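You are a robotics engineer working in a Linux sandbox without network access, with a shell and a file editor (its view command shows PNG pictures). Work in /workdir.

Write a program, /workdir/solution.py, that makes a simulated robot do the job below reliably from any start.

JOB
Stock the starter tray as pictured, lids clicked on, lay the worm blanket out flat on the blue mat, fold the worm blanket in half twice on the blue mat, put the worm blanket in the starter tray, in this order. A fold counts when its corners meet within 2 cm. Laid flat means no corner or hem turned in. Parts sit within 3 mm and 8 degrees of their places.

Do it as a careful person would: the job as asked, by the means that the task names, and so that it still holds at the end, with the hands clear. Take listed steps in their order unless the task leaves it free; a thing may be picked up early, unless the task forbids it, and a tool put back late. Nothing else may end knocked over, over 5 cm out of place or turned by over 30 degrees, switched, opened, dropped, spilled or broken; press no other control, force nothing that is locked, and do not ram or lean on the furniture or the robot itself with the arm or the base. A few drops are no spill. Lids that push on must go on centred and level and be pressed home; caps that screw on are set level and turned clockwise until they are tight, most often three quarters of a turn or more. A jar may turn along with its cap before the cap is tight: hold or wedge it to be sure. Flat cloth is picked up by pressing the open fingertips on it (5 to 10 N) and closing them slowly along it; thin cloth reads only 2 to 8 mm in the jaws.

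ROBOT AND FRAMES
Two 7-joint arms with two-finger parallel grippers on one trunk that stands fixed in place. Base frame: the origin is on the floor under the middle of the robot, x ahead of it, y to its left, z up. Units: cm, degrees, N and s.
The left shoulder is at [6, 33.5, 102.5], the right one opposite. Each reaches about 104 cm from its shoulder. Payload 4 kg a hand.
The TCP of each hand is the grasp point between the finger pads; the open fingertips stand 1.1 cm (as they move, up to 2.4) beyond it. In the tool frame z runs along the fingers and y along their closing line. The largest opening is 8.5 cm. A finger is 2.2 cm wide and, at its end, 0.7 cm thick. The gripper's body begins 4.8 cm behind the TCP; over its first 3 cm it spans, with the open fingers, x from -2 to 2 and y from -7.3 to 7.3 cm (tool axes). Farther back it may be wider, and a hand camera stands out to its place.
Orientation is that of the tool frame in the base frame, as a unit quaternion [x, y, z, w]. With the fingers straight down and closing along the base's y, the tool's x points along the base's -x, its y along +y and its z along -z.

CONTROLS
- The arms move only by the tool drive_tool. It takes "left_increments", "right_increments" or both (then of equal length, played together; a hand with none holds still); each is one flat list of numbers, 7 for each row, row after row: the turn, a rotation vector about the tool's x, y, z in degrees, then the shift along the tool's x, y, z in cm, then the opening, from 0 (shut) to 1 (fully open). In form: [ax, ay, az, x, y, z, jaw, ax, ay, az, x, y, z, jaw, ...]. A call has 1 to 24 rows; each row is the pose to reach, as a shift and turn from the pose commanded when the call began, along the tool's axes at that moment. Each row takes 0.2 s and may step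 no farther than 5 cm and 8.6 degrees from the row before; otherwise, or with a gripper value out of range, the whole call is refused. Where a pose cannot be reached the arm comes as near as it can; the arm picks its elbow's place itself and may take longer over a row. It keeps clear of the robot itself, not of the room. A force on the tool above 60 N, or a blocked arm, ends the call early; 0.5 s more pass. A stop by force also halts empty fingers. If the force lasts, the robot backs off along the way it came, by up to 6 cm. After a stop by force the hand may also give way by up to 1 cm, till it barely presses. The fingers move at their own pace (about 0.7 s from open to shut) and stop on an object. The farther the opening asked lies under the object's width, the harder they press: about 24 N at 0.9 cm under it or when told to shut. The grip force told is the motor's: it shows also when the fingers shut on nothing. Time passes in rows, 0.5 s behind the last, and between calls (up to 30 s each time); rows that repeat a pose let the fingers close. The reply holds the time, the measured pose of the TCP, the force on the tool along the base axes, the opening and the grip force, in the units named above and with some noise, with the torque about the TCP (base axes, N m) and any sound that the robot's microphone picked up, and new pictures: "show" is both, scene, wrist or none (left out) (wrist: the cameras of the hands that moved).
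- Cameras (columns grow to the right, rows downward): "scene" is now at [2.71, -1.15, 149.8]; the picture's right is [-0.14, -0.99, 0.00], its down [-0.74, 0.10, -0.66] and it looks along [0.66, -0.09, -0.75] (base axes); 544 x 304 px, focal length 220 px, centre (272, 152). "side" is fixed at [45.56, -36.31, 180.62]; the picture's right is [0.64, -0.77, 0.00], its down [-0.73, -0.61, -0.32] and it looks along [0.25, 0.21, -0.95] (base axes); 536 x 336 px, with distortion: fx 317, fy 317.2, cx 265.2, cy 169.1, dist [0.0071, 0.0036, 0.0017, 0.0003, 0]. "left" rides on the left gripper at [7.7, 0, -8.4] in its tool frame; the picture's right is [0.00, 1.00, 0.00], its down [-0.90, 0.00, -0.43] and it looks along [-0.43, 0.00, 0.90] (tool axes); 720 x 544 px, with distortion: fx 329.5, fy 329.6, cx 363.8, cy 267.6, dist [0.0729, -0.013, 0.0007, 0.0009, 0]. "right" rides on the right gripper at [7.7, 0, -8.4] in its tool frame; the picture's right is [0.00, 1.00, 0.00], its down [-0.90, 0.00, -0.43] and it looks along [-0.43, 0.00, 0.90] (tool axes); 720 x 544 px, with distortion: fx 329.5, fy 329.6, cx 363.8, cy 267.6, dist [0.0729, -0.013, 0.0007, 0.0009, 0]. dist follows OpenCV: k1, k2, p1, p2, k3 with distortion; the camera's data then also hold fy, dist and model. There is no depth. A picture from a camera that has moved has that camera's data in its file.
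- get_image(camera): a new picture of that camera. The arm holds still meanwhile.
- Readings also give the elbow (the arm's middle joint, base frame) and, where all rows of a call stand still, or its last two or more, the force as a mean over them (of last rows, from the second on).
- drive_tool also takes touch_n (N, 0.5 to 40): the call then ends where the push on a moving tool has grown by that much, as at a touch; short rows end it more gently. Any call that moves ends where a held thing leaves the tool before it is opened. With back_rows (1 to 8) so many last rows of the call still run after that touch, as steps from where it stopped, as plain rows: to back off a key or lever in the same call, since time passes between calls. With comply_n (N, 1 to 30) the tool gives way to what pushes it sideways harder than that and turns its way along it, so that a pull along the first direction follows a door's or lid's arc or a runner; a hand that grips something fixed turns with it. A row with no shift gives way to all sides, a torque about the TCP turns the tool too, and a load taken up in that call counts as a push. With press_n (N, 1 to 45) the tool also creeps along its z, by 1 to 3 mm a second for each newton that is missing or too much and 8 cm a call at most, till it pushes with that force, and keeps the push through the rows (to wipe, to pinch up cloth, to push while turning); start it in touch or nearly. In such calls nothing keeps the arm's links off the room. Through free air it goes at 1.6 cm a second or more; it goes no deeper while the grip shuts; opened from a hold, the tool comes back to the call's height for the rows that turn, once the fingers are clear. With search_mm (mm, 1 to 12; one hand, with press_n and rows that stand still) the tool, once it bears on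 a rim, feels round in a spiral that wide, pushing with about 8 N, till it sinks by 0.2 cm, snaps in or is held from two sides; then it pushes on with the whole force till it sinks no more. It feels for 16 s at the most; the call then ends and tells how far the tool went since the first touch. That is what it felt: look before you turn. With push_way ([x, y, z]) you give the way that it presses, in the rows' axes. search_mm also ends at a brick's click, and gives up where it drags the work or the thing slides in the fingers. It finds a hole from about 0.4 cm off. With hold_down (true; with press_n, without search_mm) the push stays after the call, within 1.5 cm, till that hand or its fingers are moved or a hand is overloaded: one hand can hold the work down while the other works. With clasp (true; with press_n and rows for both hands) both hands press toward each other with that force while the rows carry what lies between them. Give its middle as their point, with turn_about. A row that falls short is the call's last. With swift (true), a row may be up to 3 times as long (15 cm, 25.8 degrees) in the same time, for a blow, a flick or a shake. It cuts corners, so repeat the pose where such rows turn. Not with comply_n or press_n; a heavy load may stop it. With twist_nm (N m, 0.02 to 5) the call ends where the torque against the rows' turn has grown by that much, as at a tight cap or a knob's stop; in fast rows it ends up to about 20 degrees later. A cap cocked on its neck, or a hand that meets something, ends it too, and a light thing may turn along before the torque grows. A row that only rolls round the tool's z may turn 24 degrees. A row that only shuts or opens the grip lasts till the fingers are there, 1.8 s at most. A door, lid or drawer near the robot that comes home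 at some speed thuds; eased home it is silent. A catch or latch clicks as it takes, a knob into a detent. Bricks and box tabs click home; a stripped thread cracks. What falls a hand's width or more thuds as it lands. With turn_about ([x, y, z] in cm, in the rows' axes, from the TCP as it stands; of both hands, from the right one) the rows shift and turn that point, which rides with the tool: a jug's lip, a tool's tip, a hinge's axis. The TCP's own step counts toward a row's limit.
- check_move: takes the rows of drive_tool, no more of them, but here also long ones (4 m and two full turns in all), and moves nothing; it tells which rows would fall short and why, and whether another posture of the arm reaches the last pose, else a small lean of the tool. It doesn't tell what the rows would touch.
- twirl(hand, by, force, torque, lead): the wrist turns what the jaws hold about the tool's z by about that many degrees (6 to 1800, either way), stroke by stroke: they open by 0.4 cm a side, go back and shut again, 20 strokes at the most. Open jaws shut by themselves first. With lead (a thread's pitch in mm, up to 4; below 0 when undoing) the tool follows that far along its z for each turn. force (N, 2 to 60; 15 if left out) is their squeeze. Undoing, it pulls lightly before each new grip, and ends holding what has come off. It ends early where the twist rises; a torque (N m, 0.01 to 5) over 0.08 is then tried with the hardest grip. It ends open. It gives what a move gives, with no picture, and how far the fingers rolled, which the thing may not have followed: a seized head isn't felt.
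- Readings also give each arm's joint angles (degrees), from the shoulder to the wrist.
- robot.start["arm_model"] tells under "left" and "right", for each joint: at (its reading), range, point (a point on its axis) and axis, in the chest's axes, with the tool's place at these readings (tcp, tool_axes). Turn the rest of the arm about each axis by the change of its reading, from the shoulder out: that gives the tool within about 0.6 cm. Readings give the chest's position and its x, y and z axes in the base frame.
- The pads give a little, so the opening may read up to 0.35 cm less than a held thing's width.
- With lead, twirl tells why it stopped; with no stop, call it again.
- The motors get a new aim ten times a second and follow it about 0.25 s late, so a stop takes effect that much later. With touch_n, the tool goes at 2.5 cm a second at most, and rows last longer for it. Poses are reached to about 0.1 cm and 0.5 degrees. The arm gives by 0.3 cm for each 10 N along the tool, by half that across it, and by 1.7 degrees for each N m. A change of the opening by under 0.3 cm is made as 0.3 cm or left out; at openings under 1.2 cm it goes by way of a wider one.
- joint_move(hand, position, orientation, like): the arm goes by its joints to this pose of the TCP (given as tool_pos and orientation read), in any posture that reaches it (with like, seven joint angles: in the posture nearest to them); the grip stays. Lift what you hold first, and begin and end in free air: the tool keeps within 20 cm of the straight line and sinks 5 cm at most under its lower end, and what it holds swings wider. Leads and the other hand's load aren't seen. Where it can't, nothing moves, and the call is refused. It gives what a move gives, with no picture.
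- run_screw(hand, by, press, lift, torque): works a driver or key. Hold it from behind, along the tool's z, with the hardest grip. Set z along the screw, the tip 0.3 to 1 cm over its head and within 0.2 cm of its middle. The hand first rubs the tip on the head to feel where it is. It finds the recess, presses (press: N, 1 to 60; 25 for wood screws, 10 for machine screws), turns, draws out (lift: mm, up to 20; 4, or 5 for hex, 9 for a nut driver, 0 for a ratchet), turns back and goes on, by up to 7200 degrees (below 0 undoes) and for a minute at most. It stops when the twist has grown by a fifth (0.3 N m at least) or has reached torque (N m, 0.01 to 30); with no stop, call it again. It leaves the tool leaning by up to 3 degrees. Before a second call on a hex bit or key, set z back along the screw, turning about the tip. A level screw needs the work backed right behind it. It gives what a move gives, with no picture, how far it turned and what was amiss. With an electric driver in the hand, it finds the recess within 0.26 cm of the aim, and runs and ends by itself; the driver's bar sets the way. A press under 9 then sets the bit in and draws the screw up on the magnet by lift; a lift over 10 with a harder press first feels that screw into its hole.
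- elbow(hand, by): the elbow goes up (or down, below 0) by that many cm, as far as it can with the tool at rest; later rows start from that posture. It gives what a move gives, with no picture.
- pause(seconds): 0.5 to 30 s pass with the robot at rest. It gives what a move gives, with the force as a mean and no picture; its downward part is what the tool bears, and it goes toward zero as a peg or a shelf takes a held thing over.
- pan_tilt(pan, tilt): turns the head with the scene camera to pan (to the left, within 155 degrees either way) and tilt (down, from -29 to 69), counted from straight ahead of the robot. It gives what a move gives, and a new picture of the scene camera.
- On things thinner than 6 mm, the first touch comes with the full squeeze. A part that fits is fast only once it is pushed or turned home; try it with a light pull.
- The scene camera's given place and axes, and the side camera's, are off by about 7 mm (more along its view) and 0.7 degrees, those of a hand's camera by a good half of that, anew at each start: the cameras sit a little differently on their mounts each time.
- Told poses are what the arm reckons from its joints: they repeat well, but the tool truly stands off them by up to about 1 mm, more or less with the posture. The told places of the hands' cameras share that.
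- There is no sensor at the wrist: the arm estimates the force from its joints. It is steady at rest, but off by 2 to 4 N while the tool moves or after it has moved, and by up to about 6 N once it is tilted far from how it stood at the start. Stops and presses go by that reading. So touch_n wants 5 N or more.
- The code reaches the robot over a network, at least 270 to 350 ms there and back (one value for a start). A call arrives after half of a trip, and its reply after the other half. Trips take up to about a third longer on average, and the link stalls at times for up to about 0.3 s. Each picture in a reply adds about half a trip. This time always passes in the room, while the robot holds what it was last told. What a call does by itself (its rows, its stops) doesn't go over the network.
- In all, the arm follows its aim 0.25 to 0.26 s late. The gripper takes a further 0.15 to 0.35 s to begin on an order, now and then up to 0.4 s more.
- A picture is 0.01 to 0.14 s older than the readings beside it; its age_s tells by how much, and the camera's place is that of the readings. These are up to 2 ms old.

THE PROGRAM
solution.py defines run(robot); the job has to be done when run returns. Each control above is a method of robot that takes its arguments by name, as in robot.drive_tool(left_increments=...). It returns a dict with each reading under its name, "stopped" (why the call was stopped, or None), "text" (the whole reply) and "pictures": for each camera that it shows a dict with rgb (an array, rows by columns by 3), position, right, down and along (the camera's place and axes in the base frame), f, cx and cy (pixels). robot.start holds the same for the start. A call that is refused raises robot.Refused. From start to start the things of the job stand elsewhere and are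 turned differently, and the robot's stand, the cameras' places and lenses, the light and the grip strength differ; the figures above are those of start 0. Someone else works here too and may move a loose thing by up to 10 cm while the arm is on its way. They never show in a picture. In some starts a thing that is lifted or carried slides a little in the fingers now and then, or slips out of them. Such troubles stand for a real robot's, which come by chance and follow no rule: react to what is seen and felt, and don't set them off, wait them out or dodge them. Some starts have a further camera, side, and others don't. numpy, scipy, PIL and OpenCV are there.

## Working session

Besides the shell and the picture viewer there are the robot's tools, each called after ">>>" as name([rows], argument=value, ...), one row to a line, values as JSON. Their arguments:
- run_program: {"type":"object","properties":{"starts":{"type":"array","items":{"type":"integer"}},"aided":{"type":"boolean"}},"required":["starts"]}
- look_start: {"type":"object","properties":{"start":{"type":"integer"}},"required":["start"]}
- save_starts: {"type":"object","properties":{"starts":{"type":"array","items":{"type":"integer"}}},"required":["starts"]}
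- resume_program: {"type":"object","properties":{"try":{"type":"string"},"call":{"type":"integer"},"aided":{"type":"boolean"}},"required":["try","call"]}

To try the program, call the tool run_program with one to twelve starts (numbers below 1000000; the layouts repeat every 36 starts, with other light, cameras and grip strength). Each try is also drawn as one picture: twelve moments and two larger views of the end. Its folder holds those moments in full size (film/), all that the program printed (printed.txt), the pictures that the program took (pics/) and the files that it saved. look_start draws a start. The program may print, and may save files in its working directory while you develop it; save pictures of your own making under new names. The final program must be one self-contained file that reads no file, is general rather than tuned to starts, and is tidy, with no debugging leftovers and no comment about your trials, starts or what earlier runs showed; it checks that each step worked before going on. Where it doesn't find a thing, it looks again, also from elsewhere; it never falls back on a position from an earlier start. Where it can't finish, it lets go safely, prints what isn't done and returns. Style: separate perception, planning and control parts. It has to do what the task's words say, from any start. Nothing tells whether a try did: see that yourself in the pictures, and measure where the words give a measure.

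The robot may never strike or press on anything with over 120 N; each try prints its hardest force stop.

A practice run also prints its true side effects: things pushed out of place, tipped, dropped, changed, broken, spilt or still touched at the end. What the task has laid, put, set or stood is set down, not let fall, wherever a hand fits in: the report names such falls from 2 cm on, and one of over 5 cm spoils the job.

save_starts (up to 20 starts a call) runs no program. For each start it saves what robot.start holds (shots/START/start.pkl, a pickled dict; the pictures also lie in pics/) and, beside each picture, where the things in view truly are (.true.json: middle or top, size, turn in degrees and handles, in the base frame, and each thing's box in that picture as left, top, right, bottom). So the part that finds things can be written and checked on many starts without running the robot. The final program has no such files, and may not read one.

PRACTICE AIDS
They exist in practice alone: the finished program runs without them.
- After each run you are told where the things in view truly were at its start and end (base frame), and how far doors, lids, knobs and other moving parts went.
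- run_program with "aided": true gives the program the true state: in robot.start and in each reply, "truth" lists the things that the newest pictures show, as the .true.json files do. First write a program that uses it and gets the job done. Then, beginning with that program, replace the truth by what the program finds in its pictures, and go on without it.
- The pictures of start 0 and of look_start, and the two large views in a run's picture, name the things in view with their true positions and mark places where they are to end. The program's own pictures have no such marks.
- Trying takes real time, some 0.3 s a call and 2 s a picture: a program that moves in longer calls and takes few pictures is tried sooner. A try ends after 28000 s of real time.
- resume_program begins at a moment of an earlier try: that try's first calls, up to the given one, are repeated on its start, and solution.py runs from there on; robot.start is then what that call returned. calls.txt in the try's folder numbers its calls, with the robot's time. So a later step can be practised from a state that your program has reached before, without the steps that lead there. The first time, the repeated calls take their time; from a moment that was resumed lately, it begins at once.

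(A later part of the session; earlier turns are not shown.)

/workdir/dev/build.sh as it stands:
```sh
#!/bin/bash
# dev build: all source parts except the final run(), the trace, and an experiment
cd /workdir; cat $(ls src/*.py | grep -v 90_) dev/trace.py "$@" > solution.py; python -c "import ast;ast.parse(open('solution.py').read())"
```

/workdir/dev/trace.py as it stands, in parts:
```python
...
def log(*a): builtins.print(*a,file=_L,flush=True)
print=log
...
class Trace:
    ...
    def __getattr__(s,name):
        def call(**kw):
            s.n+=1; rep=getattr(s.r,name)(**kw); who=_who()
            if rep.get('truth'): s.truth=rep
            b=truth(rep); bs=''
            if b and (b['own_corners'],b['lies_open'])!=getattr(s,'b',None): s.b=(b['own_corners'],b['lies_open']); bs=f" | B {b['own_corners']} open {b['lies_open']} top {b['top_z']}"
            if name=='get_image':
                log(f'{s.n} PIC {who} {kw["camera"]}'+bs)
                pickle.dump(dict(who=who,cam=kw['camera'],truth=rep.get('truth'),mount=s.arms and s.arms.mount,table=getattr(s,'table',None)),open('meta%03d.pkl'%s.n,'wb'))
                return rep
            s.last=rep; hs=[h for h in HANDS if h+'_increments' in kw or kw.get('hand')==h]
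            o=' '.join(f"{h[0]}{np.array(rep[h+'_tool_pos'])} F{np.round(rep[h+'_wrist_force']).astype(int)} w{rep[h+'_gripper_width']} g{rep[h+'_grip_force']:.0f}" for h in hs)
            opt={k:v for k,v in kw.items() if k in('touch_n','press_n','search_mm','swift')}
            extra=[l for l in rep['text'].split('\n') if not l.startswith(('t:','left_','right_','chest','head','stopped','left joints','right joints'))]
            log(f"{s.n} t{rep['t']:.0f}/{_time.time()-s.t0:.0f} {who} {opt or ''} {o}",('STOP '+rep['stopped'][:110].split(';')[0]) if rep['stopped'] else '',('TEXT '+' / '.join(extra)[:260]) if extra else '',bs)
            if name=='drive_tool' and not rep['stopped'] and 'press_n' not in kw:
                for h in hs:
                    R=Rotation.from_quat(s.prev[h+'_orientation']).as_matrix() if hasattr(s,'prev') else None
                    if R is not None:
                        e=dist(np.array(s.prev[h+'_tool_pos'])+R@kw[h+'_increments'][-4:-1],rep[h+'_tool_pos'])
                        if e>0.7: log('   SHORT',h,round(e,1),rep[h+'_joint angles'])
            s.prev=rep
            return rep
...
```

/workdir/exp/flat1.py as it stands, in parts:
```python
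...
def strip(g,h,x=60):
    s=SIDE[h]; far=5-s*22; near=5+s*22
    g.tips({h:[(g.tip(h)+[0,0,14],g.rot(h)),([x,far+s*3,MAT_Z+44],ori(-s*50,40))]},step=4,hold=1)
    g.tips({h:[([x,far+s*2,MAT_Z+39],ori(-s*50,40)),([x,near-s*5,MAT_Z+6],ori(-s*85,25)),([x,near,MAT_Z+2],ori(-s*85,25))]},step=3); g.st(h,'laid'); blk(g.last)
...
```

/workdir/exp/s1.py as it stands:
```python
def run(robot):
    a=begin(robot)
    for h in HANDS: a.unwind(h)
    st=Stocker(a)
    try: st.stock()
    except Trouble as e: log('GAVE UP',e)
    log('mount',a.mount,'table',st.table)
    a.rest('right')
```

>>> run_program(starts=[12,13,14,15,16,17,18,19], aided=true)

```text
start 12: the program crashed; ended at 19 s after 4 calls; force stops 0; side effects: none; picture: runs/010_start12/film.png
truly, at the start (base frame, cm): green feed jar middle [61.7, -18.3, 76.7], turned -76.0 degrees; blue grit jar middle [62.5, -25.0, 76.7], turned -90.0 degrees; red lime jar middle [54.8, -25.3, 76.7], turned 126.0 degrees; worm tea bottle middle [61.4, -43.2, 78.2], turned -140.0 degrees; green jar lid middle [59.0, -34.6, 74.7], turned -7.0 degrees; blue jar lid middle [52.3, -41.7, 74.7], turned 125.0 degrees; red jar lid middle [54.4, -18.6, 74.7], turned -18.0 degrees; yellow bottle cap middle [51.8, -7.8, 74.8], turned -147.0 degrees; worm blanket middle [65.1, 13.2, 76.0], its own corners [[63.4, 16.2, 74.3], [64.4, 1.2, 74.4], [64.3, 21.0, 77.0], [64.8, 27.5, 74.3]], 25% lying open; blue mat top [71.5, 9.5, 74.2], turned -90.0 degrees; starter tray top [78.0, -26.3, 74.4], turned -90.0 degrees; starter tray middle [78.0, -29.5, 75.5], turned -90.0 degrees; red bug viewer middle [57.5, 36.0, 76.0], turned -90.0 degrees
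truly, at the end (base frame, cm): green feed jar middle [61.7, -18.3, 76.7], turned -76.0 degrees; blue grit jar middle [62.5, -25.0, 76.7], turned -90.0 degrees; red lime jar middle [54.8, -25.3, 76.7], turned 126.0 degrees; worm tea bottle middle [61.4, -43.2, 78.2], turned -140.0 degrees; green jar lid middle [59.0, -34.6, 74.7], turned -7.0 degrees; blue jar lid middle [52.3, -41.7, 74.7], turned 125.0 degrees; red jar lid middle [54.4, -18.6, 74.7], turned -18.0 degrees; yellow bottle cap middle [51.8, -7.8, 74.8], turned -147.0 degrees; worm blanket middle [65.1, 13.2, 76.0], its own corners [[63.4, 16.2, 74.3], [64.4, 1.2, 74.4], [64.3, 21.0, 77.0], [64.8, 27.5, 74.3]], 25% lying open; blue mat top [71.5, 9.5, 74.2], turned -90.0 degrees; starter tray top [78.0, -26.3, 74.4], turned -90.0 degrees; red bug viewer middle [57.5, 36.0, 76.0], turned -90.0 degrees; yellow bug viewer middle [57.5, 44.5, 76.0], turned -90.0 degrees; starter tray middle [78.0, -29.5, 75.5], turned -90.0 degrees; green t-shirt middle [76.2, 41.9, 76.6], its own corners (two of the hem, then the upper outer ends) [[78.0, 41.1, 74.1], [74.6, 47.0, 74.1], [72.4, 50.6, 74.5], [82.8, 34.6, 74.1]], the middle of its top edge [76.2, 53.4, 74.1], 23% lying open; starter kit leaflet middle [101.7, -29.6, 87.3], turned -90.0 degrees
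Traceback (most recent call last):
  File "solution.py", line 749, in run
    try: st.stock()
         ~~~~~~~~^^
  File "solution.py", line 694, in stock
    attempt(self.find_tray, 2, self.back_off)
    ~~~~~~~^^^^^^^^^^^^^^^^^^^^^^^^^^^^^^^^^^
  File "solution.py", line 531, in attempt
    return step()
  File "solution.py", line 560, in find_tray
    views = [self.view_from(*spot, FULL_OPEN)]
             ~~~~~~~~~~~~~~^^^^^^^^^^^^^^^^^^
  File "solution.py", line 555, in view_from
    return self.arms.look("right")
           ~~~~~~~~~~~~~~^^^^^^^^^
  File "solution.py", line 459, in look
    return View(self.robot.get_image(camera=hand)["pictures"][hand], self.mount[hand])
                ~~~~~~~~~~~~~~~~~~~~^^^^^^^^^^^^^
  File "solution.py", line 727, in call
    pickle.dump(dict(who=who,cam=kw['camera'],truth=rep.get('truth'),mount=s.arms and s.arms.mount,table=getattr(s,'table',None)),open('meta%03d.pkl'%s.n,'wb'))
    ~~~~~~~~~~~^^^^^^^^^^^^^^^^^^^^^^^^^^^^^^^^^^^^^^^^^^^^^^^^^^^^^^^^^^^^^^^^^^^^^^^^^^^^^^^^^^^^^^^^^^^^^^^^^^^^^^^^^^^^^^^^^^^^^^^^^^^^^^^^^^^^^^^^^^^^^^^^^
AttributeError: Can't get local object 'Trace.__getattr__.<locals>.call'

start 13: the program crashed; ended at 19 s after 4 calls; force stops 0; side effects: none; picture: runs/010_start13/film.png
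truly, at the start (base frame, cm): green feed jar middle [62.6, -15.1, 76.7], turned -8.0 degrees; blue grit jar middle [52.2, 1.6, 76.9], turned -111.0 degrees; red lime jar middle [63.2, -46.0, 76.7], turned -149.0 degrees; worm tea bottle middle [63.3, -40.0, 78.2], turned 11.0 degrees; green jar lid middle [56.6, -31.1, 74.7], turned 81.0 degrees; blue jar lid middle [56.8, -38.1, 74.7], turned -19.0 degrees; red jar lid middle [59.7, -24.4, 74.7], turned -109.0 degrees; yellow bottle cap middle [56.4, -18.6, 74.8], turned 24.0 degrees; worm blanket middle [65.8, 6.7, 76.2], its own corners [[66.0, 10.8, 74.3], [58.1, -1.7, 76.2], [71.4, 11.2, 78.8], [71.8, 18.0, 74.3]], 25% lying open; blue mat top [71.5, 9.5, 74.2], turned -90.0 degrees; starter tray top [78.0, -26.3, 74.4], turned -90.0 degrees; starter tray middle [78.0, -29.5, 75.5], turned -90.0 degrees; red bug viewer middle [57.5, 36.0, 76.0], turned -90.0 degrees
truly, at the end (base frame, cm): green feed jar middle [62.6, -15.1, 76.7], turned -8.0 degrees; blue grit jar middle [52.2, 1.6, 76.9], turned -111.0 degrees; red lime jar middle [63.2, -46.0, 76.7], turned -149.0 degrees; worm tea bottle middle [63.3, -40.0, 78.2], turned 11.0 degrees; green jar lid middle [56.6, -31.1, 74.7], turned 81.0 degrees; blue jar lid middle [56.8, -38.1, 74.7], turned -19.0 degrees; red jar lid middle [59.7, -24.4, 74.7], turned -109.0 degrees; yellow bottle cap middle [56.4, -18.6, 74.8], turned 24.0 degrees; worm blanket middle [65.8, 6.7, 76.2], its own corners [[66.0, 10.8, 74.3], [58.1, -1.7, 76.2], [71.4, 11.2, 78.8], [71.8, 18.0, 74.3]], 25% lying open; blue mat top [71.5, 9.5, 74.2], turned -90.0 degrees; starter tray top [78.0, -26.3, 74.4], turned -90.0 degrees; red bug viewer middle [57.5, 36.0, 76.0], turned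 -90.0 degrees; yellow bug viewer middle [57.5, 44.5, 76.0], turned -90.0 degrees; starter tray middle [78.0, -29.5, 75.5], turned -90.0 degrees; green t-shirt middle [76.2, 41.9, 76.6], its own corners (two of the hem, then the upper outer ends) [[78.0, 41.1, 74.1], [74.6, 47.0, 74.1], [72.4, 50.6, 74.5], [82.8, 34.6, 74.1]], the middle of its top edge [76.2, 53.4, 74.1], 23% lying open; starter kit leaflet middle [101.4, -27.0, 87.3], turned -92.0 degrees
Traceback (most recent call last):
  File "solution.py", line 749, in run
    try: st.stock()
         ~~~~~~~~^^
  File "solution.py", line 694, in stock
    attempt(self.find_tray, 2, self.back_off)
    ~~~~~~~^^^^^^^^^^^^^^^^^^^^^^^^^^^^^^^^^^
  File "solution.py", line 531, in attempt
    return step()
  File "solution.py", line 560, in find_tray
    views = [self.view_from(*spot, FULL_OPEN)]
             ~~~~~~~~~~~~~~^^^^^^^^^^^^^^^^^^
  File "solution.py", line 555, in view_from
    return self.arms.look("right")
           ~~~~~~~~~~~~~~^^^^^^^^^
  File "solution.py", line 459, in look
    return View(self.robot.get_image(camera=hand)["pictures"][hand], self.mount[hand])
                ~~~~~~~~~~~~~~~~~~~~^^^^^^^^^^^^^
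  File "solution.py", line 727, in call
    pickle.dump(dict(who=who,cam=kw['camera'],truth=rep.get('truth'),mount=s.arms and s.arms.mount,table=getattr(s,'table',None)),open('meta%03d.pkl'%s.n,'wb'))
    ~~~~~~~~~~~^^^^^^^^^^^^^^^^^^^^^^^^^^^^^^^^^^^^^^^^^^^^^^^^^^^^^^^^^^^^^^^^^^^^^^^^^^^^^^^^^^^^^^^^^^^^^^^^^^^^^^^^^^^^^^^^^^^^^^^^^^^^^^^^^^^^^^^^^^^^^^^^^
AttributeError: Can't get local object 'Trace.__getattr__.<locals>.call'

start 14: the program crashed; ended at 20 s after 4 calls; force stops 0; side effects: none; picture: runs/010_start14/film.png
truly, at the start (base frame, cm): green feed jar middle [63.2, -15.9, 76.7], turned -88.0 degrees; blue grit jar middle [63.0, -37.0, 76.7], turned -161.0 degrees; red lime jar middle [55.4, -42.0, 76.7], turned 12.0 degrees; worm tea bottle middle [61.6, -43.7, 78.2], turned 69.0 degrees; green jar lid middle [58.8, -28.6, 74.7], turned -62.0 degrees; blue jar lid middle [55.8, -35.0, 74.7], turned -94.0 degrees; red jar lid middle [55.9, -20.1, 74.7], turned -106.0 degrees; yellow bottle cap middle [54.4, -14.7, 74.8], turned -79.0 degrees; worm blanket middle [72.2, 12.2, 76.3], its own corners [[71.6, 15.7, 74.3], [62.7, 5.4, 75.9], [75.4, 17.3, 75.9], [78.2, 22.4, 75.2]], 24% lying open; blue mat top [71.5, 9.5, 74.2], turned -90.0 degrees; starter tray top [78.0, -26.3, 74.4], turned -90.0 degrees; red bug viewer middle [57.5, 36.0, 76.0], turned -90.0 degrees; yellow bug viewer middle [57.5, 44.5, 76.0], turned -90.0 degrees
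truly, at the end (base frame, cm): green feed jar middle [63.2, -15.9, 76.7], turned -88.0 degrees; blue grit jar middle [63.0, -37.0, 76.7], turned -161.0 degrees; red lime jar middle [55.4, -42.0, 76.7], turned 12.0 degrees; worm tea bottle middle [61.6, -43.7, 78.2], turned 69.0 degrees; green jar lid middle [58.8, -28.6, 74.7], turned -62.0 degrees; blue jar lid middle [55.8, -35.0, 74.7], turned -94.0 degrees; red jar lid middle [55.9, -20.1, 74.7], turned -106.0 degrees; yellow bottle cap middle [54.4, -14.7, 74.8], turned -79.0 degrees; worm blanket middle [72.2, 12.2, 76.3], its own corners [[71.6, 15.7, 74.3], [62.7, 5.4, 75.9], [75.4, 17.3, 75.9], [78.2, 22.4, 75.2]], 24% lying open; blue mat top [71.5, 9.5, 74.2], turned -90.0 degrees; starter tray top [78.0, -26.3, 74.4], turned -90.0 degrees; red bug viewer middle [57.5, 36.0, 76.0], turned -90.0 degrees; yellow bug viewer middle [57.5, 44.5, 76.0], turned -90.0 degrees; starter tray middle [78.0, -29.5, 75.5], turned -90.0 degrees; green t-shirt middle [76.2, 41.9, 76.6], its own corners (two of the hem, then the upper outer ends) [[78.0, 41.1, 74.1], [74.6, 47.0, 74.1], [72.4, 50.6, 74.5], [82.8, 34.6, 74.1]], the middle of its top edge [76.2, 53.4, 74.1], 23% lying open; starter kit leaflet middle [102.8, -29.6, 87.3], turned -90.0 degrees
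Traceback (most recent call last):
  File "solution.py", line 749, in run
    try: st.stock()
         ~~~~~~~~^^
  File "solution.py", line 694, in stock
    attempt(self.find_tray, 2, self.back_off)
    ~~~~~~~^^^^^^^^^^^^^^^^^^^^^^^^^^^^^^^^^^
  File "solution.py", line 531, in attempt
    return step()
  File "solution.py", line 560, in find_tray
    views = [self.view_from(*spot, FULL_OPEN)]
             ~~~~~~~~~~~~~~^^^^^^^^^^^^^^^^^^
  File "solution.py", line 555, in view_from
    return self.arms.look("right")
           ~~~~~~~~~~~~~~^^^^^^^^^
  File "solution.py", line 459, in look
    return View(self.robot.get_image(camera=hand)["pictures"][hand], self.mount[hand])
                ~~~~~~~~~~~~~~~~~~~~^^^^^^^^^^^^^
  File "solution.py", line 727, in call
    pickle.dump(dict(who=who,cam=kw['camera'],truth=rep.get('truth'),mount=s.arms and s.arms.mount,table=getattr(s,'table',None)),open('meta%03d.pkl'%s.n,'wb'))
    ~~~~~~~~~~~^^^^^^^^^^^^^^^^^^^^^^^^^^^^^^^^^^^^^^^^^^^^^^^^^^^^^^^^^^^^^^^^^^^^^^^^^^^^^^^^^^^^^^^^^^^^^^^^^^^^^^^^^^^^^^^^^^^^^^^^^^^^^^^^^^^^^^^^^^^^^^^^^
AttributeError: Can't get local object 'Trace.__getattr__.<locals>.call'

start 15: the program crashed; ended at 20 s after 4 calls; force stops 0; side effects: none; picture: runs/010_start15/film.png
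truly, at the start (base frame, cm): green feed jar middle [63.4, -19.2, 76.7], turned -90.0 degrees; blue grit jar middle [59.2, -38.7, 76.7], turned 20.0 degrees; red lime jar middle [62.5, -29.0, 76.7], turned -99.0 degrees; worm tea bottle middle [58.8, -44.5, 78.2], turned -90.0 degrees; green jar lid middle [55.6, -32.5, 74.7], turned -95.0 degrees; blue jar lid middle [53.0, -40.2, 74.7], turned 79.0 degrees; red jar lid middle [57.9, -17.4, 74.7], turned -86.0 degrees; yellow bottle cap middle [52.4, -17.8, 74.8], turned 24.0 degrees; worm blanket middle [71.5, 10.5, 76.5], its own corners [[70.3, 14.7, 74.4], [65.6, 0.5, 74.3], [71.9, 16.3, 79.5], [76.0, 23.1, 74.3]], 22% lying open; blue mat top [71.5, 9.5, 74.2], turned -90.0 degrees; starter tray top [78.0, -26.3, 74.4], turned -90.0 degrees; red bug viewer middle [57.5, 36.0, 76.0], turned -90.0 degrees; yellow bug viewer middle [57.5, 44.5, 76.0], turned -90.0 degrees
truly, at the end (base frame, cm): green feed jar middle [63.4, -19.2, 76.7], turned -90.0 degrees; blue grit jar middle [59.2, -38.7, 76.7], turned 20.0 degrees; red lime jar middle [62.5, -29.0, 76.7], turned -99.0 degrees; worm tea bottle middle [58.8, -44.5, 78.2], turned -90.0 degrees; green jar lid middle [55.6, -32.5, 74.7], turned -95.0 degrees; blue jar lid middle [53.0, -40.2, 74.7], turned 79.0 degrees; red jar lid middle [57.9, -17.4, 74.7], turned -86.0 degrees; yellow bottle cap middle [52.4, -17.8, 74.8], turned 24.0 degrees; worm blanket middle [71.5, 10.5, 76.5], its own corners [[70.3, 14.7, 74.4], [65.6, 0.5, 74.3], [71.9, 16.3, 79.5], [76.0, 23.1, 74.3]], 22% lying open; blue mat top [71.5, 9.5, 74.2], turned -90.0 degrees; starter tray top [78.0, -26.3, 74.4], turned -90.0 degrees; red bug viewer middle [57.5, 36.0, 76.0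], turned -90.0 degrees; yellow bug viewer middle [57.5, 44.5, 76.0], turned -90.0 degrees; starter tray middle [78.0, -29.5, 75.5], turned -90.0 degrees; green t-shirt middle [76.2, 41.9, 76.6], its own corners (two of the hem, then the upper outer ends) [[78.0, 41.1, 74.1], [74.6, 47.0, 74.1], [72.4, 50.6, 74.5], [82.8, 34.6, 74.1]], the middle of its top edge [76.2, 53.4, 74.1], 23% lying open; starter kit leaflet middle [103.1, -30.1, 87.3], turned -90.0 degrees
Traceback (most recent call last):
  File "solution.py", line 749, in run
    try: st.stock()
         ~~~~~~~~^^
  File "solution.py", line 694, in stock
    attempt(self.find_tray, 2, self.back_off)
    ~~~~~~~^^^^^^^^^^^^^^^^^^^^^^^^^^^^^^^^^^
  File "solution.py", line 531, in attempt
    return step()
  File "solution.py", line 560, in find_tray
    views = [self.view_from(*spot, FULL_OPEN)]
             ~~~~~~~~~~~~~~^^^^^^^^^^^^^^^^^^
  File "solution.py", line 555, in view_from
    return self.arms.look("right")
           ~~~~~~~~~~~~~~^^^^^^^^^
  File "solution.py", line 459, in look
    return View(self.robot.get_image(camera=hand)["pictures"][hand], self.mount[hand])
                ~~~~~~~~~~~~~~~~~~~~^^^^^^^^^^^^^
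  File "solution.py", line 727, in call
    pickle.dump(dict(who=who,cam=kw['camera'],truth=rep.get('truth'),mount=s.arms and s.arms.mount,table=getattr(s,'table',None)),open('meta%03d.pkl'%s.n,'wb'))
    ~~~~~~~~~~~^^^^^^^^^^^^^^^^^^^^^^^^^^^^^^^^^^^^^^^^^^^^^^^^^^^^^^^^^^^^^^^^^^^^^^^^^^^^^^^^^^^^^^^^^^^^^^^^^^^^^^^^^^^^^^^^^^^^^^^^^^^^^^^^^^^^^^^^^^^^^^^^^
AttributeError: Can't get local object 'Trace.__getattr__.<locals>.call'

start 16: the program crashed; ended at 21 s after 4 calls; force stops 0; side effects: none; picture: runs/010_start16/film.png
truly, at the start (base frame, cm): green feed jar middle [61.8, -18.8, 76.7], turned -27.0 degrees; blue grit jar middle [63.5, -24.8, 76.7], turned -96.0 degrees; red lime jar middle [53.3, -44.9, 76.7], turned -163.0 degrees; worm tea bottle middle [60.2, -40.7, 78.2], turned 16.0 degrees; green jar lid middle [58.8, -31.5, 74.7], turned 172.0 degrees; blue jar lid middle [53.6, -38.9, 74.7], turned -72.0 degrees; red jar lid middle [53.8, -21.3, 74.7], turned 27.0 degrees; yellow bottle cap middle [55.0, -14.6, 74.8], turned 123.0 degrees; worm blanket middle [65.9, 9.8, 76.5], its own corners [[63.7, 12.1, 74.3], [60.8, -2.7, 75.7], [69.2, 17.7, 76.3], [68.9, 20.7, 74.3]], 24% lying open; blue mat top [71.5, 9.5, 74.2], turned -90.0 degrees; starter tray top [78.0, -26.3, 74.4], turned -90.0 degrees; starter tray middle [78.0, -29.5, 75.5], turned -90.0 degrees; red bug viewer middle [57.5, 36.0, 76.0], turned -90.0 degrees; yellow bug viewer middle [57.5, 44.5, 76.0], turned -90.0 degrees
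truly, at the end (base frame, cm): green feed jar middle [61.8, -18.8, 76.7], turned -27.0 degrees; blue grit jar middle [63.5, -24.8, 76.7], turned -96.0 degrees; red lime jar middle [53.3, -44.9, 76.7], turned -163.0 degrees; worm tea bottle middle [60.2, -40.7, 78.2], turned 16.0 degrees; green jar lid middle [58.8, -31.5, 74.7], turned 172.0 degrees; blue jar lid middle [53.6, -38.9, 74.7], turned -72.0 degrees; red jar lid middle [53.8, -21.3, 74.7], turned 27.0 degrees; yellow bottle cap middle [55.0, -14.6, 74.8], turned 123.0 degrees; worm blanket middle [65.9, 9.8, 76.5], its own corners [[63.7, 12.1, 74.3], [60.8, -2.7, 75.7], [69.2, 17.7, 76.3], [68.9, 20.7, 74.3]], 24% lying open; blue mat top [71.5, 9.5, 74.2], turned -90.0 degrees; starter tray top [78.0, -26.3, 74.4], turned -90.0 degrees; red bug viewer middle [57.5, 36.0, 76.0], turned -90.0 degrees; yellow bug viewer middle [57.5, 44.5, 76.0], turned -90.0 degrees; starter tray middle [78.0, -29.5, 75.5], turned -90.0 degrees; green t-shirt middle [76.2, 41.9, 76.6], its own corners (two of the hem, then the upper outer ends) [[78.0, 41.1, 74.1], [74.6, 47.0, 74.1], [72.4, 50.6, 74.5], [82.8, 34.6, 74.1]], the middle of its top edge [76.2, 53.4, 74.1], 23% lying open; starter kit leaflet middle [101.8, -30.1, 87.3], turned -87.0 degrees
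Traceback (most recent call last):
  File "solution.py", line 749, in run
    try: st.stock()
         ~~~~~~~~^^
  File "solution.py", line 694, in stock
    attempt(self.find_tray, 2, self.back_off)
    ~~~~~~~^^^^^^^^^^^^^^^^^^^^^^^^^^^^^^^^^^
  File "solution.py", line 531, in attempt
    return step()
  File "solution.py", line 560, in find_tray
    views = [self.view_from(*spot, FULL_OPEN)]
             ~~~~~~~~~~~~~~^^^^^^^^^^^^^^^^^^
  File "solution.py", line 555, in view_from
    return self.arms.look("right")
           ~~~~~~~~~~~~~~^^^^^^^^^
  File "solution.py", line 459, in look
    return View(self.robot.get_image(camera=hand)["pictures"][hand], self.mount[hand])
                ~~~~~~~~~~~~~~~~~~~~^^^^^^^^^^^^^
  File "solution.py", line 727, in call
    pickle.dump(dict(who=who,cam=kw['camera'],truth=rep.get('truth'),mount=s.arms and s.arms.mount,table=getattr(s,'table',None)),open('meta%03d.pkl'%s.n,'wb'))
    ~~~~~~~~~~~^^^^^^^^^^^^^^^^^^^^^^^^^^^^^^^^^^^^^^^^^^^^^^^^^^^^^^^^^^^^^^^^^^^^^^^^^^^^^^^^^^^^^^^^^^^^^^^^^^^^^^^^^^^^^^^^^^^^^^^^^^^^^^^^^^^^^^^^^^^^^^^^^
AttributeError: Can't get local object 'Trace.__getattr__.<locals>.call'

start 17: the program crashed; ended at 18 s after 4 calls; force stops 0; side effects: none; picture: runs/010_start17/film.png
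truly, at the start (base frame, cm): green feed jar middle [61.4, -14.8, 76.7], turned -97.0 degrees; blue grit jar middle [62.8, -29.9, 76.7], turned -56.0 degrees; red lime jar middle [55.4, -37.4, 76.7], turned -166.0 degrees; worm tea bottle middle [55.1, -45.0, 78.2], turned -24.0 degrees; green jar lid middle [55.2, -30.7, 74.7], turned -78.0 degrees; blue jar lid middle [62.4, -41.9, 74.7], turned 117.0 degrees; red jar lid middle [58.7, -22.7, 74.7], turned -85.0 degrees; yellow bottle cap middle [54.5, -15.9, 74.8], turned 99.0 degrees; worm blanket middle [76.5, 11.6, 76.5], its own corners [[77.4, 15.5, 74.5], [68.0, 3.6, 74.4], [83.2, 17.1, 76.8], [84.3, 22.9, 74.3]], 23% lying open; blue mat top [71.5, 9.5, 74.2], turned -90.0 degrees; starter tray top [78.0, -26.3, 74.4], turned -90.0 degrees; red bug viewer middle [57.5, 36.0, 76.0], turned -90.0 degrees; starter tray middle [78.0, -29.5, 75.5], turned -90.0 degrees; yellow bug viewer middle [57.5, 44.5, 76.0], turned -90.0 degrees
truly, at the end (base frame, cm): green feed jar middle [61.4, -14.8, 76.7], turned -97.0 degrees; blue grit jar middle [62.8, -29.9, 76.7], turned -56.0 degrees; red lime jar middle [55.4, -37.4, 76.7], turned -166.0 degrees; worm tea bottle middle [55.1, -45.0, 78.2], turned -24.0 degrees; green jar lid middle [55.2, -30.7, 74.7], turned -78.0 degrees; blue jar lid middle [62.4, -41.9, 74.7], turned 117.0 degrees; red jar lid middle [58.7, -22.7, 74.7], turned -85.0 degrees; yellow bottle cap middle [54.5, -15.9, 74.8], turned 99.0 degrees; worm blanket middle [76.5, 11.6, 76.5], its own corners [[77.4, 15.5, 74.5], [68.0, 3.6, 74.4], [83.2, 17.1, 76.8], [84.3, 22.9, 74.3]], 23% lying open; blue mat top [71.5, 9.5, 74.2], turned -90.0 degrees; starter tray top [78.0, -26.3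, 74.4], turned -90.0 degrees; red bug viewer middle [57.5, 36.0, 76.0], turned -90.0 degrees; yellow bug viewer middle [57.5, 44.5, 76.0], turned -90.0 degrees; starter tray middle [78.0, -29.5, 75.5], turned -90.0 degrees; green t-shirt middle [76.2, 41.9, 76.6], its own corners (two of the hem, then the upper outer ends) [[78.0, 41.1, 74.1], [74.6, 47.0, 74.1], [72.4, 50.6, 74.5], [82.8, 34.6, 74.1]], the middle of its top edge [76.2, 53.4, 74.1], 23% lying open; starter kit leaflet middle [102.6, -26.9, 87.3], turned -88.0 degrees
Traceback (most recent call last):
  File "solution.py", line 749, in run
    try: st.stock()
         ~~~~~~~~^^
  File "solution.py", line 694, in stock
    attempt(self.find_tray, 2, self.back_off)
    ~~~~~~~^^^^^^^^^^^^^^^^^^^^^^^^^^^^^^^^^^
  File "solution.py", line 531, in attempt
    return step()
  File "solution.py", line 560, in find_tray
    views = [self.view_from(*spot, FULL_OPEN)]
             ~~~~~~~~~~~~~~^^^^^^^^^^^^^^^^^^
  File "solution.py", line 555, in view_from
    return self.arms.look("right")
           ~~~~~~~~~~~~~~^^^^^^^^^
  File "solution.py", line 459, in look
    return View(self.robot.get_image(camera=hand)["pictures"][hand], self.mount[hand])
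                ~~~~~~~~~~~~~~~~~~~~^^^^^^^^^^^^^
  File "solution.py", line 727, in call
    pickle.dump(dict(who=who,cam=kw['camera'],truth=rep.get('truth'),mount=s.arms and s.arms.mount,table=getattr(s,'table',None)),open('meta%03d.pkl'%s.n,'wb'))
    ~~~~~~~~~~~^^^^^^^^^^^^^^^^^^^^^^^^^^^^^^^^^^^^^^^^^^^^^^^^^^^^^^^^^^^^^^^^^^^^^^^^^^^^^^^^^^^^^^^^^^^^^^^^^^^^^^^^^^^^^^^^^^^^^^^^^^^^^^^^^^^^^^^^^^^^^^^^^
AttributeError: Can't get local object 'Trace.__getattr__.<locals>.call'

start 18: the program crashed; ended at 19 s after 4 calls; force stops 0; side effects: none; picture: runs/010_start18/film.png
truly, at the start (base frame, cm): green feed jar middle [62.3, -20.9, 76.7], turned -85.0 degrees; blue grit jar middle [59.5, -28.1, 76.7], turned 108.0 degrees; red lime jar middle [55.2, -34.5, 76.7], turned 177.0 degrees; worm tea bottle middle [62.3, -42.2, 78.2], turned -89.0 degrees; green jar lid middle [54.3, -43.5, 74.7], turned -179.0 degrees; blue jar lid middle [53.0, -28.8, 74.7], turned -6.0 degrees; red jar lid middle [56.0, -18.4, 74.7], turned -99.0 degrees; yellow bottle cap middle [60.0, -33.9, 74.8], turned 97.0 degrees; worm blanket middle [72.1, 1.1, 76.5], its own corners [[70.7, 4.9, 74.3], [68.4, -9.7, 74.3], [68.6, 4.9, 79.1], [76.1, 14.7, 74.3]], 22% lying open; blue mat top [71.5, 9.5, 74.2], turned -90.0 degrees; starter tray top [78.0, -26.3, 74.4], turned -90.0 degrees; red bug viewer middle [57.5, 36.0, 76.0], turned -90.0 degrees
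truly, at the end (base frame, cm): green feed jar middle [62.3, -20.9, 76.7], turned -85.0 degrees; blue grit jar middle [59.5, -28.1, 76.7], turned 108.0 degrees; red lime jar middle [55.2, -34.5, 76.7], turned 177.0 degrees; worm tea bottle middle [62.3, -42.2, 78.2], turned -89.0 degrees; green jar lid middle [54.3, -43.5, 74.7], turned -179.0 degrees; blue jar lid middle [53.0, -28.8, 74.7], turned -6.0 degrees; red jar lid middle [56.0, -18.4, 74.7], turned -99.0 degrees; yellow bottle cap middle [60.0, -33.9, 74.8], turned 97.0 degrees; worm blanket middle [72.1, 1.1, 76.5], its own corners [[70.7, 4.9, 74.3], [68.4, -9.7, 74.3], [68.6, 4.9, 79.1], [76.1, 14.7, 74.3]], 22% lying open; blue mat top [71.5, 9.5, 74.2], turned -90.0 degrees; starter tray top [78.0, -26.3, 74.4], turned -90.0 degrees; red bug viewer middle [57.5, 36.0, 76.0], turned -90.0 degrees; yellow bug viewer middle [57.5, 44.5, 76.0], turned -90.0 degrees; starter tray middle [78.0, -29.5, 75.5], turned -90.0 degrees; green t-shirt middle [76.2, 41.9, 76.6], its own corners (two of the hem, then the upper outer ends) [[78.0, 41.1, 74.1], [74.6, 47.0, 74.1], [72.4, 50.6, 74.5], [82.8, 34.6, 74.1]], the middle of its top edge [76.2, 53.4, 74.1], 23% lying open; starter kit leaflet middle [101.3, -26.2, 87.3], turned -94.0 degrees
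Traceback (most recent call last):
  File "solution.py", line 749, in run
    try: st.stock()
         ~~~~~~~~^^
  File "solution.py", line 694, in stock
    attempt(self.find_tray, 2, self.back_off)
    ~~~~~~~^^^^^^^^^^^^^^^^^^^^^^^^^^^^^^^^^^
  File "solution.py", line 531, in attempt
    return step()
  File "solution.py", line 560, in find_tray
    views = [self.view_from(*spot, FULL_OPEN)]
             ~~~~~~~~~~~~~~^^^^^^^^^^^^^^^^^^
  File "solution.py", line 555, in view_from
    return self.arms.look("right")
           ~~~~~~~~~~~~~~^^^^^^^^^
  File "solution.py", line 459, in look
    return View(self.robot.get_image(camera=hand)["pictures"][hand], self.mount[hand])
                ~~~~~~~~~~~~~~~~~~~~^^^^^^^^^^^^^
  File "solution.py", line 727, in call
    pickle.dump(dict(who=who,cam=kw['camera'],truth=rep.get('truth'),mount=s.arms and s.arms.mount,table=getattr(s,'table',None)),open('meta%03d.pkl'%s.n,'wb'))
    ~~~~~~~~~~~^^^^^^^^^^^^^^^^^^^^^^^^^^^^^^^^^^^^^^^^^^^^^^^^^^^^^^^^^^^^^^^^^^^^^^^^^^^^^^^^^^^^^^^^^^^^^^^^^^^^^^^^^^^^^^^^^^^^^^^^^^^^^^^^^^^^^^^^^^^^^^^^^
AttributeError: Can't get local object 'Trace.__getattr__.<locals>.call'

start 19: the program crashed; ended at 21 s after 4 calls; force stops 0; side effects: none; picture: runs/010_start19/film.png
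truly, at the start (base frame, cm): green feed jar middle [62.3, -17.6, 76.7], turned -89.0 degrees; blue grit jar middle [63.1, -28.5, 76.7], turned -91.0 degrees; red lime jar middle [62.7, -34.4, 76.7], turned -62.0 degrees; worm tea bottle middle [56.2, -44.7, 78.2], turned -120.0 degrees; green jar lid middle [57.3, -27.8, 74.7], turned -80.0 degrees; blue jar lid middle [56.3, -37.2, 74.7], turned -86.0 degrees; red jar lid middle [55.6, -20.4, 74.7], turned -76.0 degrees; yellow bottle cap middle [54.9, -14.2, 74.8], turned -87.0 degrees; worm blanket middle [70.1, 13.3, 76.3], its own corners [[67.9, 16.3, 74.4], [67.7, 1.2, 74.5], [69.2, 20.3, 75.7], [70.1, 27.7, 74.3]], 23% lying open; blue mat top [71.5, 9.5, 74.2], turned -90.0 degrees; starter tray top [78.0, -26.3, 74.4], turned -90.0 degrees; starter tray middle [78.0, -29.5, 75.5], turned -90.0 degrees; red bug viewer middle [57.5, 36.0, 76.0], turned -90.0 degrees
truly, at the end (base frame, cm): green feed jar middle [62.3, -17.6, 76.7], turned -89.0 degrees; blue grit jar middle [63.1, -28.5, 76.7], turned -91.0 degrees; red lime jar middle [62.7, -34.4, 76.7], turned -62.0 degrees; worm tea bottle middle [56.2, -44.7, 78.2], turned -120.0 degrees; green jar lid middle [57.3, -27.8, 74.7], turned -80.0 degrees; blue jar lid middle [56.3, -37.2, 74.7], turned -86.0 degrees; red jar lid middle [55.6, -20.4, 74.7], turned -76.0 degrees; yellow bottle cap middle [54.9, -14.2, 74.8], turned -87.0 degrees; worm blanket middle [70.1, 13.3, 76.3], its own corners [[67.9, 16.3, 74.4], [67.7, 1.2, 74.5], [69.2, 20.3, 75.7], [70.1, 27.7, 74.3]], 23% lying open; blue mat top [71.5, 9.5, 74.2], turned -90.0 degrees; starter tray top [78.0, -26.3, 74.4], turned -90.0 degrees; red bug viewer middle [57.5, 36.0,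 76.0], turned -90.0 degrees; yellow bug viewer middle [57.5, 44.5, 76.0], turned -90.0 degrees; starter tray middle [78.0, -29.5, 75.5], turned -90.0 degrees; green t-shirt middle [76.2, 41.9, 76.6], its own corners (two of the hem, then the upper outer ends) [[78.0, 41.1, 74.1], [74.6, 47.0, 74.1], [72.4, 50.6, 74.5], [82.8, 34.6, 74.1]], the middle of its top edge [76.2, 53.4, 74.1], 23% lying open; starter kit leaflet middle [101.7, -31.2, 87.3], turned -94.0 degrees
Traceback (most recent call last):
  File "solution.py", line 749, in run
    try: st.stock()
         ~~~~~~~~^^
  File "solution.py", line 694, in stock
    attempt(self.find_tray, 2, self.back_off)
    ~~~~~~~^^^^^^^^^^^^^^^^^^^^^^^^^^^^^^^^^^
  File "solution.py", line 531, in attempt
    return step()
  File "solution.py", line 560, in find_tray
    views = [self.view_from(*spot, FULL_OPEN)]
             ~~~~~~~~~~~~~~^^^^^^^^^^^^^^^^^^
  File "solution.py", line 555, in view_from
    return self.arms.look("right")
           ~~~~~~~~~~~~~~^^^^^^^^^
  File "solution.py", line 459, in look
    return View(self.robot.get_image(camera=hand)["pictures"][hand], self.mount[hand])
                ~~~~~~~~~~~~~~~~~~~~^^^^^^^^^^^^^
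  File "solution.py", line 727, in call
    pickle.dump(dict(who=who,cam=kw['camera'],truth=rep.get('truth'),mount=s.arms and s.arms.mount,table=getattr(s,'table',None)),open('meta%03d.pkl'%s.n,'wb'))
    ~~~~~~~~~~~^^^^^^^^^^^^^^^^^^^^^^^^^^^^^^^^^^^^^^^^^^^^^^^^^^^^^^^^^^^^^^^^^^^^^^^^^^^^^^^^^^^^^^^^^^^^^^^^^^^^^^^^^^^^^^^^^^^^^^^^^^^^^^^^^^^^^^^^^^^^^^^^^
AttributeError: Can't get local object 'Trace.__getattr__.<locals>.call'
```

```bash
cd /workdir && python - <<'E'
s=open('dev/trace.py').read()
s=s.replace(",table=getattr(s,'table',None)","")
s=s.replace("getattr(s,'b',None)","s.__dict__.get('b')").replace("hasattr(s,'prev')","'prev' in s.__dict__")
s+='''
def run(robot):
    import traceback
    try: main(robot)
    except Exception: log(traceback.format_exc()); builtins.print('CRASH',traceback.format_exc().strip().split('\\n')[-1])
'''
open('dev/trace.py','w').write(s)
s=open('exp/s1.py').read().replace('def run(','def main(')
open('exp/s1.py','w').write(s)
E
dev/build.sh exp/s1.py; rm -rf runs/010_*
```

```text
(no output)
```

>>> run_program(starts=[12,13], aided=true)

```text
start 12: the program ran to its end; ended at 362 s after 187 calls; force stops 0; side effects: none; picture: runs/011_start12/film.png
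truly, at the start (base frame, cm): green feed jar middle [61.7, -18.3, 76.7], turned -76.0 degrees; blue grit jar middle [62.5, -25.0, 76.7], turned -90.0 degrees; red lime jar middle [54.8, -25.3, 76.7], turned 126.0 degrees; worm tea bottle middle [61.4, -43.2, 78.2], turned -140.0 degrees; green jar lid middle [59.0, -34.6, 74.7], turned -7.0 degrees; blue jar lid middle [52.3, -41.7, 74.7], turned 125.0 degrees; red jar lid middle [54.4, -18.6, 74.7], turned -18.0 degrees; yellow bottle cap middle [51.8, -7.8, 74.8], turned -147.0 degrees; worm blanket middle [65.1, 13.2, 76.0], its own corners [[63.4, 16.2, 74.3], [64.4, 1.2, 74.4], [64.3, 21.0, 77.0], [64.8, 27.5, 74.3]], 25% lying open; blue mat top [71.5, 9.5, 74.2], turned -90.0 degrees; starter tray top [78.0, -26.3, 74.4], turned -90.0 degrees; starter tray middle [78.0, -29.5, 75.5], turned -90.0 degrees; red bug viewer middle [57.5, 36.0, 76.0], turned -90.0 degrees
truly, at the end (base frame, cm): green feed jar middle [85.0, -43.1, 77.1], turned -67.0 degrees; blue grit jar middle [79.9, -43.0, 77.1], turned -100.0 degrees; red lime jar middle [74.7, -42.9, 77.1], turned 116.0 degrees; worm tea bottle middle [69.7, -42.8, 78.6], turned -130.0 degrees; green jar lid middle [85.0, -43.1, 79.7], turned -10.0 degrees; blue jar lid middle [79.9, -43.0, 79.7], turned 135.0 degrees; red jar lid middle [74.7, -42.9, 79.7], turned -33.0 degrees; yellow bottle cap middle [69.7, -42.8, 82.7], turned -176.0 degrees; worm blanket middle [65.1, 13.2, 76.0], its own corners [[63.4, 16.2, 74.3], [64.4, 1.2, 74.4], [64.3, 21.0, 77.0], [64.8, 27.5, 74.3]], 25% lying open; blue mat top [71.5, 9.5, 74.2], turned -90.0 degrees; starter tray top [77.6, -26.5, 74.4], turned -91.0 degrees; red bug viewer middle [57.5, 36.0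, 76.0], turned -90.0 degrees; yellow bug viewer middle [57.5, 44.5, 76.0], turned -90.0 degrees; green t-shirt middle [76.2, 41.9, 76.6], its own corners (two of the hem, then the upper outer ends) [[78.0, 41.1, 74.1], [74.6, 47.0, 74.1], [72.4, 50.6, 74.5], [82.8, 34.6, 74.1]], the middle of its top edge [76.2, 53.4, 74.1], 23% lying open; starter tray middle [77.6, -29.7, 75.5], turned -91.0 degrees

start 13: the program ran to its end; ended at 395 s after 208 calls; force stops 0; side effects: none; picture: runs/011_start13/film.png
truly, at the start (base frame, cm): green feed jar middle [62.6, -15.1, 76.7], turned -8.0 degrees; blue grit jar middle [52.2, 1.6, 76.9], turned -111.0 degrees; red lime jar middle [63.2, -46.0, 76.7], turned -149.0 degrees; worm tea bottle middle [63.3, -40.0, 78.2], turned 11.0 degrees; green jar lid middle [56.6, -31.1, 74.7], turned 81.0 degrees; blue jar lid middle [56.8, -38.1, 74.7], turned -19.0 degrees; red jar lid middle [59.7, -24.4, 74.7], turned -109.0 degrees; yellow bottle cap middle [56.4, -18.6, 74.8], turned 24.0 degrees; worm blanket middle [65.8, 6.7, 76.2], its own corners [[66.0, 10.8, 74.3], [58.1, -1.7, 76.2], [71.4, 11.2, 78.8], [71.8, 18.0, 74.3]], 25% lying open; blue mat top [71.5, 9.5, 74.2], turned -90.0 degrees; starter tray top [78.0, -26.3, 74.4], turned -90.0 degrees; starter tray middle [78.0, -29.5, 75.5], turned -90.0 degrees; red bug viewer middle [57.5, 36.0, 76.0], turned -90.0 degrees
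truly, at the end (base frame, cm): green feed jar middle [85.4, -42.1, 77.1], turned -33.0 degrees; blue grit jar middle [80.4, -42.0, 77.1], turned -147.0 degrees; red lime jar middle [75.3, -42.0, 77.1], turned 176.0 degrees; worm tea bottle middle [70.2, -41.8, 78.6], turned 18.0 degrees; green jar lid middle [85.4, -42.1, 79.7], turned 76.0 degrees; blue jar lid middle [80.4, -42.0, 79.7], turned -14.0 degrees; red jar lid middle [75.3, -42.0, 79.7], turned -119.0 degrees; yellow bottle cap middle [70.2, -41.8, 82.7], turned 13.0 degrees; worm blanket middle [65.8, 6.7, 76.2], its own corners [[66.0, 10.8, 74.3], [58.1, -1.7, 76.2], [71.4, 11.2, 78.8], [71.8, 18.0, 74.3]], 25% lying open; blue mat top [71.5, 9.5, 74.2], turned -90.0 degrees; starter tray top [78.2, -25.5, 74.4], turned -91.0 degrees; red bug viewer middle [57.5, 36.0, 76.0], turned -90.0 degrees; yellow bug viewer middle [57.5, 44.5, 76.0], turned -90.0 degrees; green t-shirt middle [76.2, 41.9, 76.6], its own corners (two of the hem, then the upper outer ends) [[78.0, 41.1, 74.1], [74.6, 47.0, 74.1], [72.4, 50.6, 74.5], [82.8, 34.6, 74.1]], the middle of its top edge [76.2, 53.4, 74.1], 23% lying open; starter tray middle [78.1, -28.7, 75.5], turned -91.0 degrees
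```

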